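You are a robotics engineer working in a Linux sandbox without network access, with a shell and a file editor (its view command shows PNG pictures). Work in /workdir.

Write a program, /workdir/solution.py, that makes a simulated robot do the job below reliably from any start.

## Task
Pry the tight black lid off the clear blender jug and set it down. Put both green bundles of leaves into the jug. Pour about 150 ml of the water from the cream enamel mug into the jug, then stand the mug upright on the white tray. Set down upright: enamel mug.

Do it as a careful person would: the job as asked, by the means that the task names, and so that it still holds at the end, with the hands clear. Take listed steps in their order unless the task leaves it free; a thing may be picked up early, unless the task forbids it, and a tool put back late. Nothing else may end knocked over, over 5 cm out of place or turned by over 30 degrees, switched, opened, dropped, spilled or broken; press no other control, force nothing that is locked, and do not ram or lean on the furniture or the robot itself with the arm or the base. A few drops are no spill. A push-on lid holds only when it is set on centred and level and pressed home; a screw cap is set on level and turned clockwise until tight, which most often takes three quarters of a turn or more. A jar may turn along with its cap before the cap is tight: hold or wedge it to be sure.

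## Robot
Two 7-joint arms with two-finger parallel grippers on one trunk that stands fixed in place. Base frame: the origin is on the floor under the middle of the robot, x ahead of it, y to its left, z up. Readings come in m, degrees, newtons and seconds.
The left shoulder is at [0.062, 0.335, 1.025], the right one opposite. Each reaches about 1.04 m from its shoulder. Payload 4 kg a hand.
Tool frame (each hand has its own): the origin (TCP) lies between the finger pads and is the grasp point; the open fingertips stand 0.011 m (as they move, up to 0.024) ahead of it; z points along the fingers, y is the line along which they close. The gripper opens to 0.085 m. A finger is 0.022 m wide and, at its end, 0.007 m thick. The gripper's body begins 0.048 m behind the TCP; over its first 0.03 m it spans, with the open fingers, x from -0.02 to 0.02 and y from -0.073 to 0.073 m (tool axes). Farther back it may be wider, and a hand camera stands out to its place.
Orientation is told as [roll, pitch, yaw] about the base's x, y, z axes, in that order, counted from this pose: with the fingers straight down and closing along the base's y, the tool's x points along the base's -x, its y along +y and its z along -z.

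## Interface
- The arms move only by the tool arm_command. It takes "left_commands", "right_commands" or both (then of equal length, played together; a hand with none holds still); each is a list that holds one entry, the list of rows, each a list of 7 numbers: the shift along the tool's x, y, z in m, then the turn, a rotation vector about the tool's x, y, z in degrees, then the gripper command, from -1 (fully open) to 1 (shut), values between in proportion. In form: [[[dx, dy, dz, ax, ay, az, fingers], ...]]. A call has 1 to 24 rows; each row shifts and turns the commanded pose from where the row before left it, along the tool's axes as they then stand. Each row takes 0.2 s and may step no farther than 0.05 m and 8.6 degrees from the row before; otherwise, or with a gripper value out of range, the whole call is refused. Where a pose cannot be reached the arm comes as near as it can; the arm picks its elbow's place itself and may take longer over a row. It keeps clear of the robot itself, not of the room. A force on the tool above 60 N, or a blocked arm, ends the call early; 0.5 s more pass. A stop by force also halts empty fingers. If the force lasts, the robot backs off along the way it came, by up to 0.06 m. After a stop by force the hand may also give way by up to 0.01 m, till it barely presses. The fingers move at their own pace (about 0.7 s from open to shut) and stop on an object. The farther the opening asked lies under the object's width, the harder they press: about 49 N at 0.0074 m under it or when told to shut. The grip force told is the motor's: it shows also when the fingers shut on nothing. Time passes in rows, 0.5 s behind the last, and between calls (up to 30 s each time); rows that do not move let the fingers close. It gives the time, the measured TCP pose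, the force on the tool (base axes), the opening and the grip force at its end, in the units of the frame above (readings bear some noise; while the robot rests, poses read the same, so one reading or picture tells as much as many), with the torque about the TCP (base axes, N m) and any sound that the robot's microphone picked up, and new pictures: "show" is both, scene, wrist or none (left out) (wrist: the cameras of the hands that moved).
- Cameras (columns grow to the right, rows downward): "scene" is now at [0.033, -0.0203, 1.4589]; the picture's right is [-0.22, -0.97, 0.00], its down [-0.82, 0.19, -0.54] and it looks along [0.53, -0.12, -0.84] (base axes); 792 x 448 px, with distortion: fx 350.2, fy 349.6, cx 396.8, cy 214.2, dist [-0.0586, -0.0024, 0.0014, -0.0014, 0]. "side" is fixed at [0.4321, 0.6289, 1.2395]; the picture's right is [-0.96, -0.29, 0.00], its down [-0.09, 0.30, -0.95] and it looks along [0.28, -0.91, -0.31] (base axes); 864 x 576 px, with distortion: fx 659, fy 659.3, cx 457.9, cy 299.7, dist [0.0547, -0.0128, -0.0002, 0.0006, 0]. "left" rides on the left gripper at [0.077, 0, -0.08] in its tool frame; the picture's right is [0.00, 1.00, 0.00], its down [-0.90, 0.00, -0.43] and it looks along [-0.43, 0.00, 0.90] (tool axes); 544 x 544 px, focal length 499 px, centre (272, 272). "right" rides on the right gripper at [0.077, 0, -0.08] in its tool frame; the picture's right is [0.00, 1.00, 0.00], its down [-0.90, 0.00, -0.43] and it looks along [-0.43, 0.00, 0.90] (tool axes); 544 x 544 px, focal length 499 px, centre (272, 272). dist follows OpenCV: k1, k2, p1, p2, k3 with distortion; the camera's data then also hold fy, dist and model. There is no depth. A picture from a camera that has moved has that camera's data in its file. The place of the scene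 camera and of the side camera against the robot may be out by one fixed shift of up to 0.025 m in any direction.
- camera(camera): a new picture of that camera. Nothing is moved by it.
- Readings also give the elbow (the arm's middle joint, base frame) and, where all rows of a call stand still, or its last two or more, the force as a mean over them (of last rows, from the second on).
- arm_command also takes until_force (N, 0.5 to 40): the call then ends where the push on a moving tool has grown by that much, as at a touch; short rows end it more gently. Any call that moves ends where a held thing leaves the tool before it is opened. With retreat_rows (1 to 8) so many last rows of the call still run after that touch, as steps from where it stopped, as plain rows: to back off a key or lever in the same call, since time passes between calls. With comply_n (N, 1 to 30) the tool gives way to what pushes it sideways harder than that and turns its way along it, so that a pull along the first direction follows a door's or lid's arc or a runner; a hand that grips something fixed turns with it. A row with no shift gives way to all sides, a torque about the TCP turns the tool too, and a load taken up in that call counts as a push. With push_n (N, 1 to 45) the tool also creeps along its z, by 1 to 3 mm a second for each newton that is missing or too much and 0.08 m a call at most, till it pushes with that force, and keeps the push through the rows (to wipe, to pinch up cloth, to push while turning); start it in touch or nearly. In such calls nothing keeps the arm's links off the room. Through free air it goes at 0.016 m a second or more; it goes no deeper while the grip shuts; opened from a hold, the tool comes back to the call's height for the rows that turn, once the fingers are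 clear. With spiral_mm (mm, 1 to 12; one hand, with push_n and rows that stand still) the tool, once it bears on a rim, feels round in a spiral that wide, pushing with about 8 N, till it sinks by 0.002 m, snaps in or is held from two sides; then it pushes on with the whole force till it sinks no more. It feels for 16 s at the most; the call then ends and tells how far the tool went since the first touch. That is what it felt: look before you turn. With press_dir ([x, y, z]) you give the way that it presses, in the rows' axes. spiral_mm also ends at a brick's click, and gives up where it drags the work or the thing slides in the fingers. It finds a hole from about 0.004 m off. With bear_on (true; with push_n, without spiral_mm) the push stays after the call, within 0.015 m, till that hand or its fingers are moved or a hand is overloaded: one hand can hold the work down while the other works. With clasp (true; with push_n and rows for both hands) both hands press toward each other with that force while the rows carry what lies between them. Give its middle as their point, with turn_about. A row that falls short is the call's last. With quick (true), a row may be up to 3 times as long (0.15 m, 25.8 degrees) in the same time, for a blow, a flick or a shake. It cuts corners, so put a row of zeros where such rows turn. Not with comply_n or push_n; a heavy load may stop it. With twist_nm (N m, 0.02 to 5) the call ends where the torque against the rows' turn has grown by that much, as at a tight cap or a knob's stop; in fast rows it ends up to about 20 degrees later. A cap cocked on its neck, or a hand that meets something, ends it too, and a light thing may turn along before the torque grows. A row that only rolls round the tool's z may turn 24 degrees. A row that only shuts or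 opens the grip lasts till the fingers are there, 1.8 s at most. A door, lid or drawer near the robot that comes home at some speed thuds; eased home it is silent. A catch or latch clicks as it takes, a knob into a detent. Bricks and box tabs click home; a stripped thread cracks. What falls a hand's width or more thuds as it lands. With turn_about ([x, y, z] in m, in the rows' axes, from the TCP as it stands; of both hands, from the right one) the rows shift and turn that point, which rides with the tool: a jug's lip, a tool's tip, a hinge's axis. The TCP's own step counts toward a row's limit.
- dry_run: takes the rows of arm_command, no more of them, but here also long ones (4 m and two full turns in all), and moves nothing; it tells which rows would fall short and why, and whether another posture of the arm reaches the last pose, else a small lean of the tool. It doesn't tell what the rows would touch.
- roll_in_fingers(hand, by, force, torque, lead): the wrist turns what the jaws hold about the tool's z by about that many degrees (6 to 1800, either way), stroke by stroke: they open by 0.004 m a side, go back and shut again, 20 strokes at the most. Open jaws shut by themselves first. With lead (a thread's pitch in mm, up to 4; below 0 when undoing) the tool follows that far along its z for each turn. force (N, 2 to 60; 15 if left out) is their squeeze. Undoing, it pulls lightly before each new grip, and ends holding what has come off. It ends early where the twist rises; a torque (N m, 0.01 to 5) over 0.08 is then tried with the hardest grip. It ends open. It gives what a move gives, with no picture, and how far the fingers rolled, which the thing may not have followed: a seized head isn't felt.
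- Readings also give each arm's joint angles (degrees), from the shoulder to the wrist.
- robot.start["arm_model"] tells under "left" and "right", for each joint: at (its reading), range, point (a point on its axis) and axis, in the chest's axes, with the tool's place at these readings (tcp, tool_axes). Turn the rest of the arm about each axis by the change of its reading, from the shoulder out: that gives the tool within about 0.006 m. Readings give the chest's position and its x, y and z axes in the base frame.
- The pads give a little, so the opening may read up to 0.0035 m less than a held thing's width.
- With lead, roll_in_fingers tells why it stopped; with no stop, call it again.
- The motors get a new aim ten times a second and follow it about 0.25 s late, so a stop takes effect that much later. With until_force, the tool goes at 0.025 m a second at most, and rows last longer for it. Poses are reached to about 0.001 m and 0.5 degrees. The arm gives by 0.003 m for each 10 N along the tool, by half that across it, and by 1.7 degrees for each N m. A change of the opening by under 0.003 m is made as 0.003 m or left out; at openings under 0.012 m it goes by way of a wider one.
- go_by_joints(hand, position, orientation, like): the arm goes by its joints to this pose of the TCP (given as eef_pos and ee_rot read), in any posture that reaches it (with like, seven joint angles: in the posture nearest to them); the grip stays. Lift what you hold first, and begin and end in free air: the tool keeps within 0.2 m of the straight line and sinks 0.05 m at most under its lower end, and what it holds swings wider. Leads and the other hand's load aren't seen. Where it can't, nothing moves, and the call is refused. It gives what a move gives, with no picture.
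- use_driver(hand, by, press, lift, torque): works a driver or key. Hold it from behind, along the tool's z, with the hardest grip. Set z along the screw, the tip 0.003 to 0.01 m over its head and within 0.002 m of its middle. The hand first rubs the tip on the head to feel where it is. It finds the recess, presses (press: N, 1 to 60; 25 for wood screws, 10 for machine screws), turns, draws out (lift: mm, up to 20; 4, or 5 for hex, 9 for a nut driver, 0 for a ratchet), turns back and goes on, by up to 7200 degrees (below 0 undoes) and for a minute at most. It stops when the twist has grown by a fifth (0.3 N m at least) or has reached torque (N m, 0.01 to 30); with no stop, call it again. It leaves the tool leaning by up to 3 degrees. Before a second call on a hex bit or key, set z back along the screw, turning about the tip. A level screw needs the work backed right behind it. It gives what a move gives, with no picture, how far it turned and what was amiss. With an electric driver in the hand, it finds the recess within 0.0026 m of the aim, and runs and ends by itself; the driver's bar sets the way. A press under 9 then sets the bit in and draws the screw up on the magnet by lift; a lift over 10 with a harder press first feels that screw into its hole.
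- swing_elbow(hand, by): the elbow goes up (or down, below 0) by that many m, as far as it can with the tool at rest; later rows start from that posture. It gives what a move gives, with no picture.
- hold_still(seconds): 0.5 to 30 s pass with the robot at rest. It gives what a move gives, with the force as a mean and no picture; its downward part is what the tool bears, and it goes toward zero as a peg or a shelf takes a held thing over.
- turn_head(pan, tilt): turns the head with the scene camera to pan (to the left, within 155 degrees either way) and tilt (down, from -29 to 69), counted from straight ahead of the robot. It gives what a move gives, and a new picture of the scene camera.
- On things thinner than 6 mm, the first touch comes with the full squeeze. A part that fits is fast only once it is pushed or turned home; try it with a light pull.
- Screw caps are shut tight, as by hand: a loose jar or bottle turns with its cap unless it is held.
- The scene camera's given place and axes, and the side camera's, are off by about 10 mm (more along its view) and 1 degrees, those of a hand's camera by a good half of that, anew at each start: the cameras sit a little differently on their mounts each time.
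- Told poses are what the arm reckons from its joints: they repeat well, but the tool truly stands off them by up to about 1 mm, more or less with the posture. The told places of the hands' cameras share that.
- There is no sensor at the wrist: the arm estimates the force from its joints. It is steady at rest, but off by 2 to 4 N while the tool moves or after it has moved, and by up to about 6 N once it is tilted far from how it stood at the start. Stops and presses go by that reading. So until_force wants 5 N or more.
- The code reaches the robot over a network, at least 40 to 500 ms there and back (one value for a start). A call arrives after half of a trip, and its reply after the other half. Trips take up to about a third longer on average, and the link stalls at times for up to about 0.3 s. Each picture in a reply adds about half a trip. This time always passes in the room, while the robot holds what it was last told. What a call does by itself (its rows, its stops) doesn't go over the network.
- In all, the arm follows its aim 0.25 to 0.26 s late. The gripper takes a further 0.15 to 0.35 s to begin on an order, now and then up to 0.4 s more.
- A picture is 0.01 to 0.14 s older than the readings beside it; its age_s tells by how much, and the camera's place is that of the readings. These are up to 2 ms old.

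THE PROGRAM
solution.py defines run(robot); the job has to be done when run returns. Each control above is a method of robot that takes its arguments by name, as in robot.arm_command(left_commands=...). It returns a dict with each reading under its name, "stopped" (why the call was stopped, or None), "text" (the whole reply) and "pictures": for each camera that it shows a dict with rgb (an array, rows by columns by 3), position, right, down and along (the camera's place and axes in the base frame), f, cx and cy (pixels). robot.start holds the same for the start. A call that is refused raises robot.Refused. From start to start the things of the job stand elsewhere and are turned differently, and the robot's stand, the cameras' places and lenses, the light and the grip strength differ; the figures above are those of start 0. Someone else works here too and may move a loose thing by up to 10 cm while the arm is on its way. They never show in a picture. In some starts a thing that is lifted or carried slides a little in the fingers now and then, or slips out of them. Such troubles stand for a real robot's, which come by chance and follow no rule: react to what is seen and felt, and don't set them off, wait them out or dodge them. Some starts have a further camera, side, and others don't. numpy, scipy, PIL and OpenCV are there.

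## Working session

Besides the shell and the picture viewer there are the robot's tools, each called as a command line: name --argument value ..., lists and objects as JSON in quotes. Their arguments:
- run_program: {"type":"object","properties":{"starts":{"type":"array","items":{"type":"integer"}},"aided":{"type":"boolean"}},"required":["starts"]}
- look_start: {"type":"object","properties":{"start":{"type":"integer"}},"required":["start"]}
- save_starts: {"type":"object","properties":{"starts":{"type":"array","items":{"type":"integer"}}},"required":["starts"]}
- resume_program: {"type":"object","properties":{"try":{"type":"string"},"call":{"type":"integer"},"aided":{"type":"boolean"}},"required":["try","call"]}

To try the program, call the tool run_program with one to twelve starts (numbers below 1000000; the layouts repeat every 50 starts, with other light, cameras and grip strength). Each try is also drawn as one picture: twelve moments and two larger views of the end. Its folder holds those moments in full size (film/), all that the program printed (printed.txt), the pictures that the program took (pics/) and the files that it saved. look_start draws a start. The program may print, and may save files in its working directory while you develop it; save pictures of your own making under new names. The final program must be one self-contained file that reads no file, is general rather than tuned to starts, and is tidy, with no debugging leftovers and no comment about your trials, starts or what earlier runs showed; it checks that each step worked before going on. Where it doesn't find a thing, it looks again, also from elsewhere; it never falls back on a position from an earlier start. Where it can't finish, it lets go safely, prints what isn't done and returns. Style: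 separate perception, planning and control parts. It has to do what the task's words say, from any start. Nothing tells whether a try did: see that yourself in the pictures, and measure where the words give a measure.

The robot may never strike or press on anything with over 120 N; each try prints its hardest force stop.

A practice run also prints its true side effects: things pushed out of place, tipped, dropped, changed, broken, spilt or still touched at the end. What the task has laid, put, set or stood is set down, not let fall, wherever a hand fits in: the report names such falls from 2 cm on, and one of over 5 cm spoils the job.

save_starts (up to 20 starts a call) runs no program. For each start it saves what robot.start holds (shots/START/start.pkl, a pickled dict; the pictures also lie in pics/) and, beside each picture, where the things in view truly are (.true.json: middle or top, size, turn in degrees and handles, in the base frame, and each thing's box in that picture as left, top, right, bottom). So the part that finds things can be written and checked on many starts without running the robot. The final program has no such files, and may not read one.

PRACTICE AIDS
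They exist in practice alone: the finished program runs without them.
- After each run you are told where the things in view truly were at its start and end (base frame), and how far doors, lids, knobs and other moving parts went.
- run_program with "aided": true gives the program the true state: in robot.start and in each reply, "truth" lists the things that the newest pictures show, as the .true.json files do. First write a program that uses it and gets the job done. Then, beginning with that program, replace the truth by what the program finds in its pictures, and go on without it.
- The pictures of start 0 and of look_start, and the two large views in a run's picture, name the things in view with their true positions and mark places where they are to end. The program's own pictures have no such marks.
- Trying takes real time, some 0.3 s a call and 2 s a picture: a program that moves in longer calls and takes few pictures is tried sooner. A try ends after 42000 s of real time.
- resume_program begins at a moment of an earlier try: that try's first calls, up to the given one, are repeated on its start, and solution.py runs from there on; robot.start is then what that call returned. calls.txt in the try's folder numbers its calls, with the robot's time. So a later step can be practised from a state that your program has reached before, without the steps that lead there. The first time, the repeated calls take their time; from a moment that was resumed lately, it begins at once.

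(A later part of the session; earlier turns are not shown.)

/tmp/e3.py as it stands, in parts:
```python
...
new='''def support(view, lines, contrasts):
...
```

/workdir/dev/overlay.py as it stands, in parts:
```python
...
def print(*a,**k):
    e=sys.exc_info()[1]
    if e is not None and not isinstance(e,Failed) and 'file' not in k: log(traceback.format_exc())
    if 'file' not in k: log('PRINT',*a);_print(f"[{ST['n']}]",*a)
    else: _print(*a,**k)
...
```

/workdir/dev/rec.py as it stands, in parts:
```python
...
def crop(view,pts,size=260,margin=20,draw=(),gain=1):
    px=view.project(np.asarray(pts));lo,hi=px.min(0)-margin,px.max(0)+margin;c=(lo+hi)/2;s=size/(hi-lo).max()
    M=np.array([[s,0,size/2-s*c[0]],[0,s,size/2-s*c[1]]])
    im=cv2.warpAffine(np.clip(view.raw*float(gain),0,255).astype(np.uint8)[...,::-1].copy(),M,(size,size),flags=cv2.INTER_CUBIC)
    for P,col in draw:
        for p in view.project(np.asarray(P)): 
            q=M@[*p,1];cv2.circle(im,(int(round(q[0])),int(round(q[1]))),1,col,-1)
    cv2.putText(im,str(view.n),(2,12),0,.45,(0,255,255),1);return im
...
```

View /tmp/specks.png

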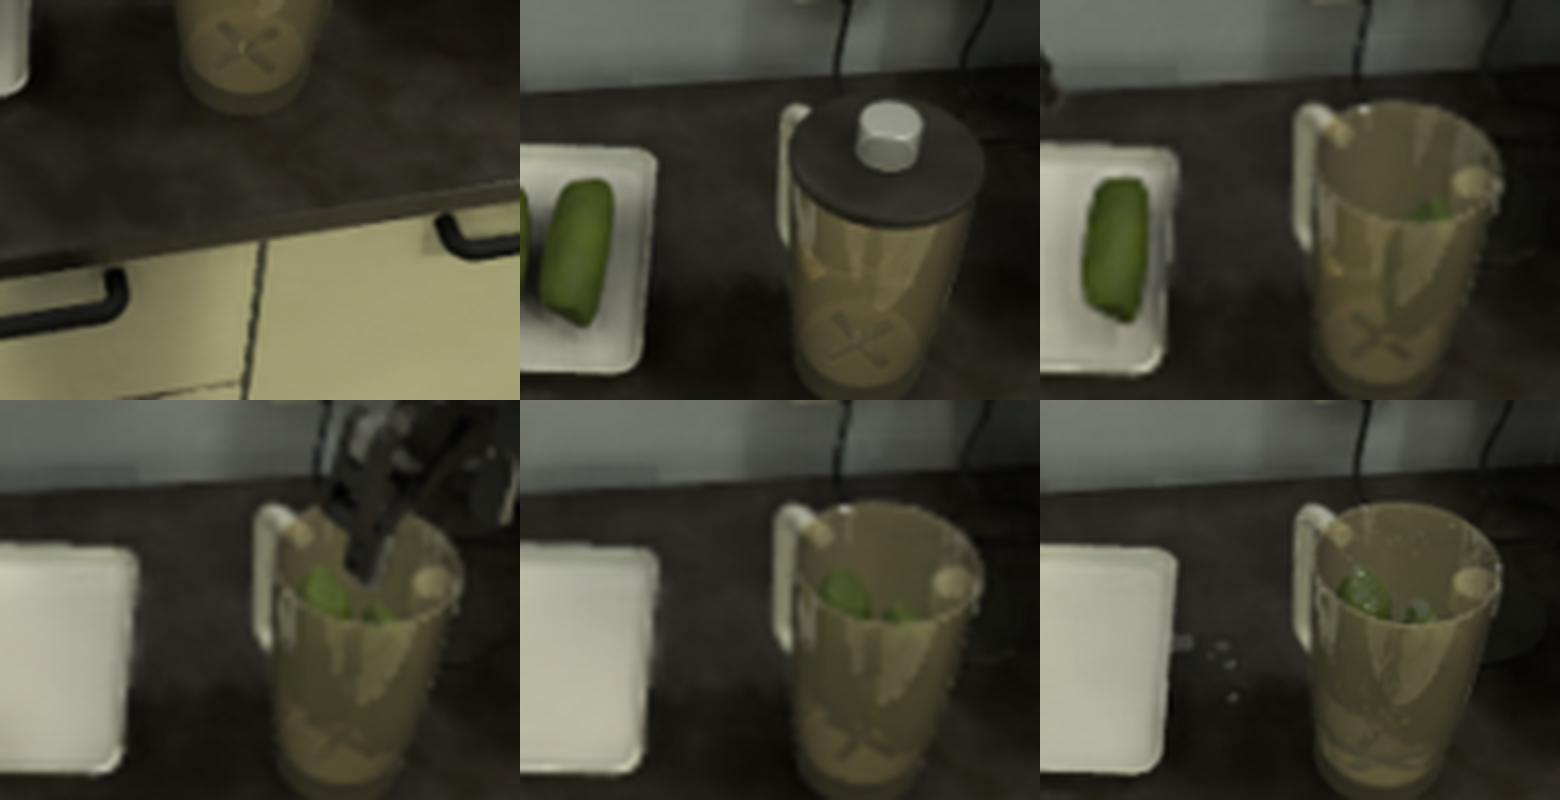

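```bash
cd /workdir && python3 - <<'EOF'
from PIL import Image, ImageDraw
import glob
W=Image.new('RGB',(4*480,2*420))
for r,(s,box) in enumerate(((5031,(340,90,580,300)),(5010,(250,90,490,300)))):
    fs=sorted(glob.glob(f'/workdir/runs/064_start{s}/film/*'))
    for i,k in enumerate((3,4,5,6) if s==5031 else (4,5,6,7)):
        im=Image.open(fs[k]).convert('RGB').crop(box).resize((480,420),Image.LANCZOS).point(lambda v:min(255,int(255*(v/255)**0.7)))
        d=ImageDraw.Draw(im);d.text((4,4),f"{s} {fs[k].split('_')[-1]}",fill=(255,255,0))
        for x in range(0,480,80): d.line((x,400,x,420),fill=(255,0,0))
        W.paste(im,(i*480,r*420))
W.save('/tmp/moved.png')
EOF
sed -n '38,72p' runs/064_start5031/calls.txt | tr '\n' ';'; echo; sed -n '36,66p' runs/064_start5010/calls.txt | tr '\n' ';'; cat runs/064_start5031/printed.txt runs/064_start5010/printed.txt
```

```text
38 68.6 s camera;39 72.0 s go_by_joints;40 73.4 s arm_command;41 74.7 s arm_command;42 77.9 s go_by_joints;43 81.1 s go_by_joints;44 84.4 s go_by_joints;45 87.8 s go_by_joints;46 87.9 s camera;47 91.6 s arm_command;48 93.2 s arm_command;49 93.2 s camera;50 94.1 s arm_command;51 97.5 s arm_command;52 98.9 s arm_command;53 99.9 s arm_command;54 100.9 s arm_command;55 102.0 s arm_command;56 103.3 s arm_command;57 104.8 s arm_command;58 106.5 s arm_command;59 110.3 s arm_command;60 114.1 s arm_command;61 116.1 s arm_command;62 118.5 s arm_command;63 119.9 s arm_command;64 121.9 s arm_command;65 122.0 s camera;66 125.8 s go_by_joints;67 129.5 s go_by_joints;68 130.9 s arm_command;69 133.3 s go_by_joints;70 133.4 s camera;71 139.1 s go_by_joints;72 141.2 s go_by_joints;
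36 78.4 s arm_command;37 79.9 s arm_command;38 83.5 s go_by_joints;39 86.4 s go_by_joints;40 86.7 s camera;41 90.6 s arm_command;42 92.2 s arm_command;43 92.5 s camera;44 93.6 s arm_command;45 97.2 s arm_command;46 98.8 s arm_command;47 99.9 s arm_command;48 101.2 s arm_command;49 102.5 s arm_command;50 104.1 s arm_command;51 105.7 s arm_command;52 107.6 s arm_command;53 111.3 s arm_command;54 115.3 s arm_command;55 117.5 s arm_command;56 120.2 s arm_command;57 121.8 s arm_command;58 124.0 s arm_command;59 124.3 s camera;60 128.7 s go_by_joints;61 130.2 s arm_command;62 132.4 s go_by_joints;63 134.0 s go_by_joints;64 135.7 s go_by_joints;65 136.0 s camera;66 140.1 s go_by_joints;Poured about 150 ml.
All done.
Poured about 148 ml.
All done.
```

View /tmp/moved.png

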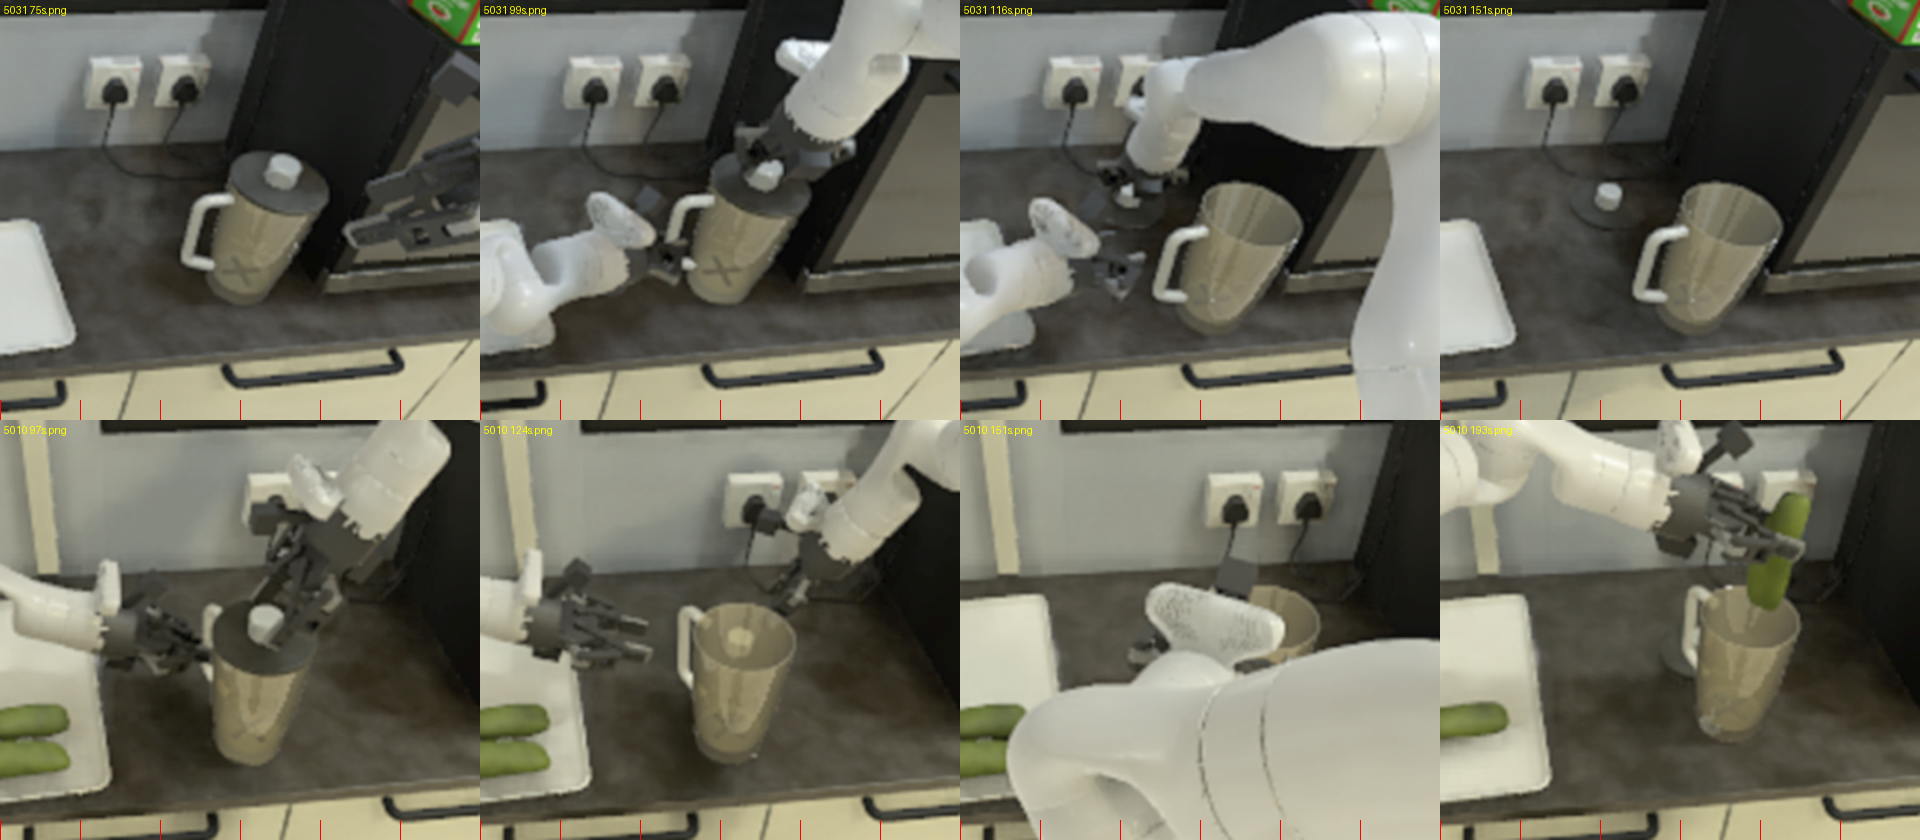

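```bash
cd /workdir && for d in runs/064_start*; do cmp $d/solution.py solution.py || echo DIFF $d; done; ls runs | grep -E "_start50[0-9][0-9]$" | tr '\n' ' '; echo; awk 'length>120' solution.py | wc -l; grep -nE "^(import|from) " solution.py; grep -niE "open\(|pickle|truth|debug|trial|todo|overlay|earlier run|imwrite|\.save\(" solution.py; grep -n "print(" solution.py; python3 -m pyflakes solution.py 2>&1 | head; python3 -c "import solution; print(callable(solution.run))"; sed -n 1,30p solution.py
```

```text
064_start5001 064_start5006 064_start5010 064_start5013 064_start5018 064_start5022 064_start5024 064_start5027 064_start5031 064_start5038 064_start5043 064_start5047 
0
7:import itertools
8:from contextlib import suppress
9:from dataclasses import dataclass, field, replace
10:from functools import partial
12:import cv2
13:import numpy as np
14:from scipy import ndimage
15:from scipy.optimize import brentq, least_squares
16:from scipy.spatial import cKDTree
17:from scipy.spatial.transform import Rotation
2340:        print(f"Poured about {self.water_at_start - amount:.0f} ml.")
2424:                print(f"{step.__name__}: {trouble}")
2446:    print("Not done: " + "; ".join(undone) if undone else "All done.")
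python3.13: No module named pyflakes
True
"""Pry the lid off a blender jug, put two bundles of leaves in, pour in 150 ml of water
and stand the mug on the tray.

Parts, in order: dimensions, geometry, perception, planning, control, the job.
Lengths are in metres and angles in degrees. A pose is a 4 x 4 matrix in the base frame.
"""
import itertools
from contextlib import suppress
from dataclasses import dataclass, field, replace
from functools import partial

import cv2
import numpy as np
from scipy import ndimage
from scipy.optimize import brentq, least_squares
from scipy.spatial import cKDTree
from scipy.spatial.transform import Rotation

# ======================================================================================
# Dimensions
# ======================================================================================


@dataclass(frozen=True)
class Vessel:
    """A round vessel. Its frame is at its foot, with x toward the handle."""
    foot_r: float
    rim_r: float
    height: float
    handle_r: float            # from the axis to the middle of the handle's upright bar
```

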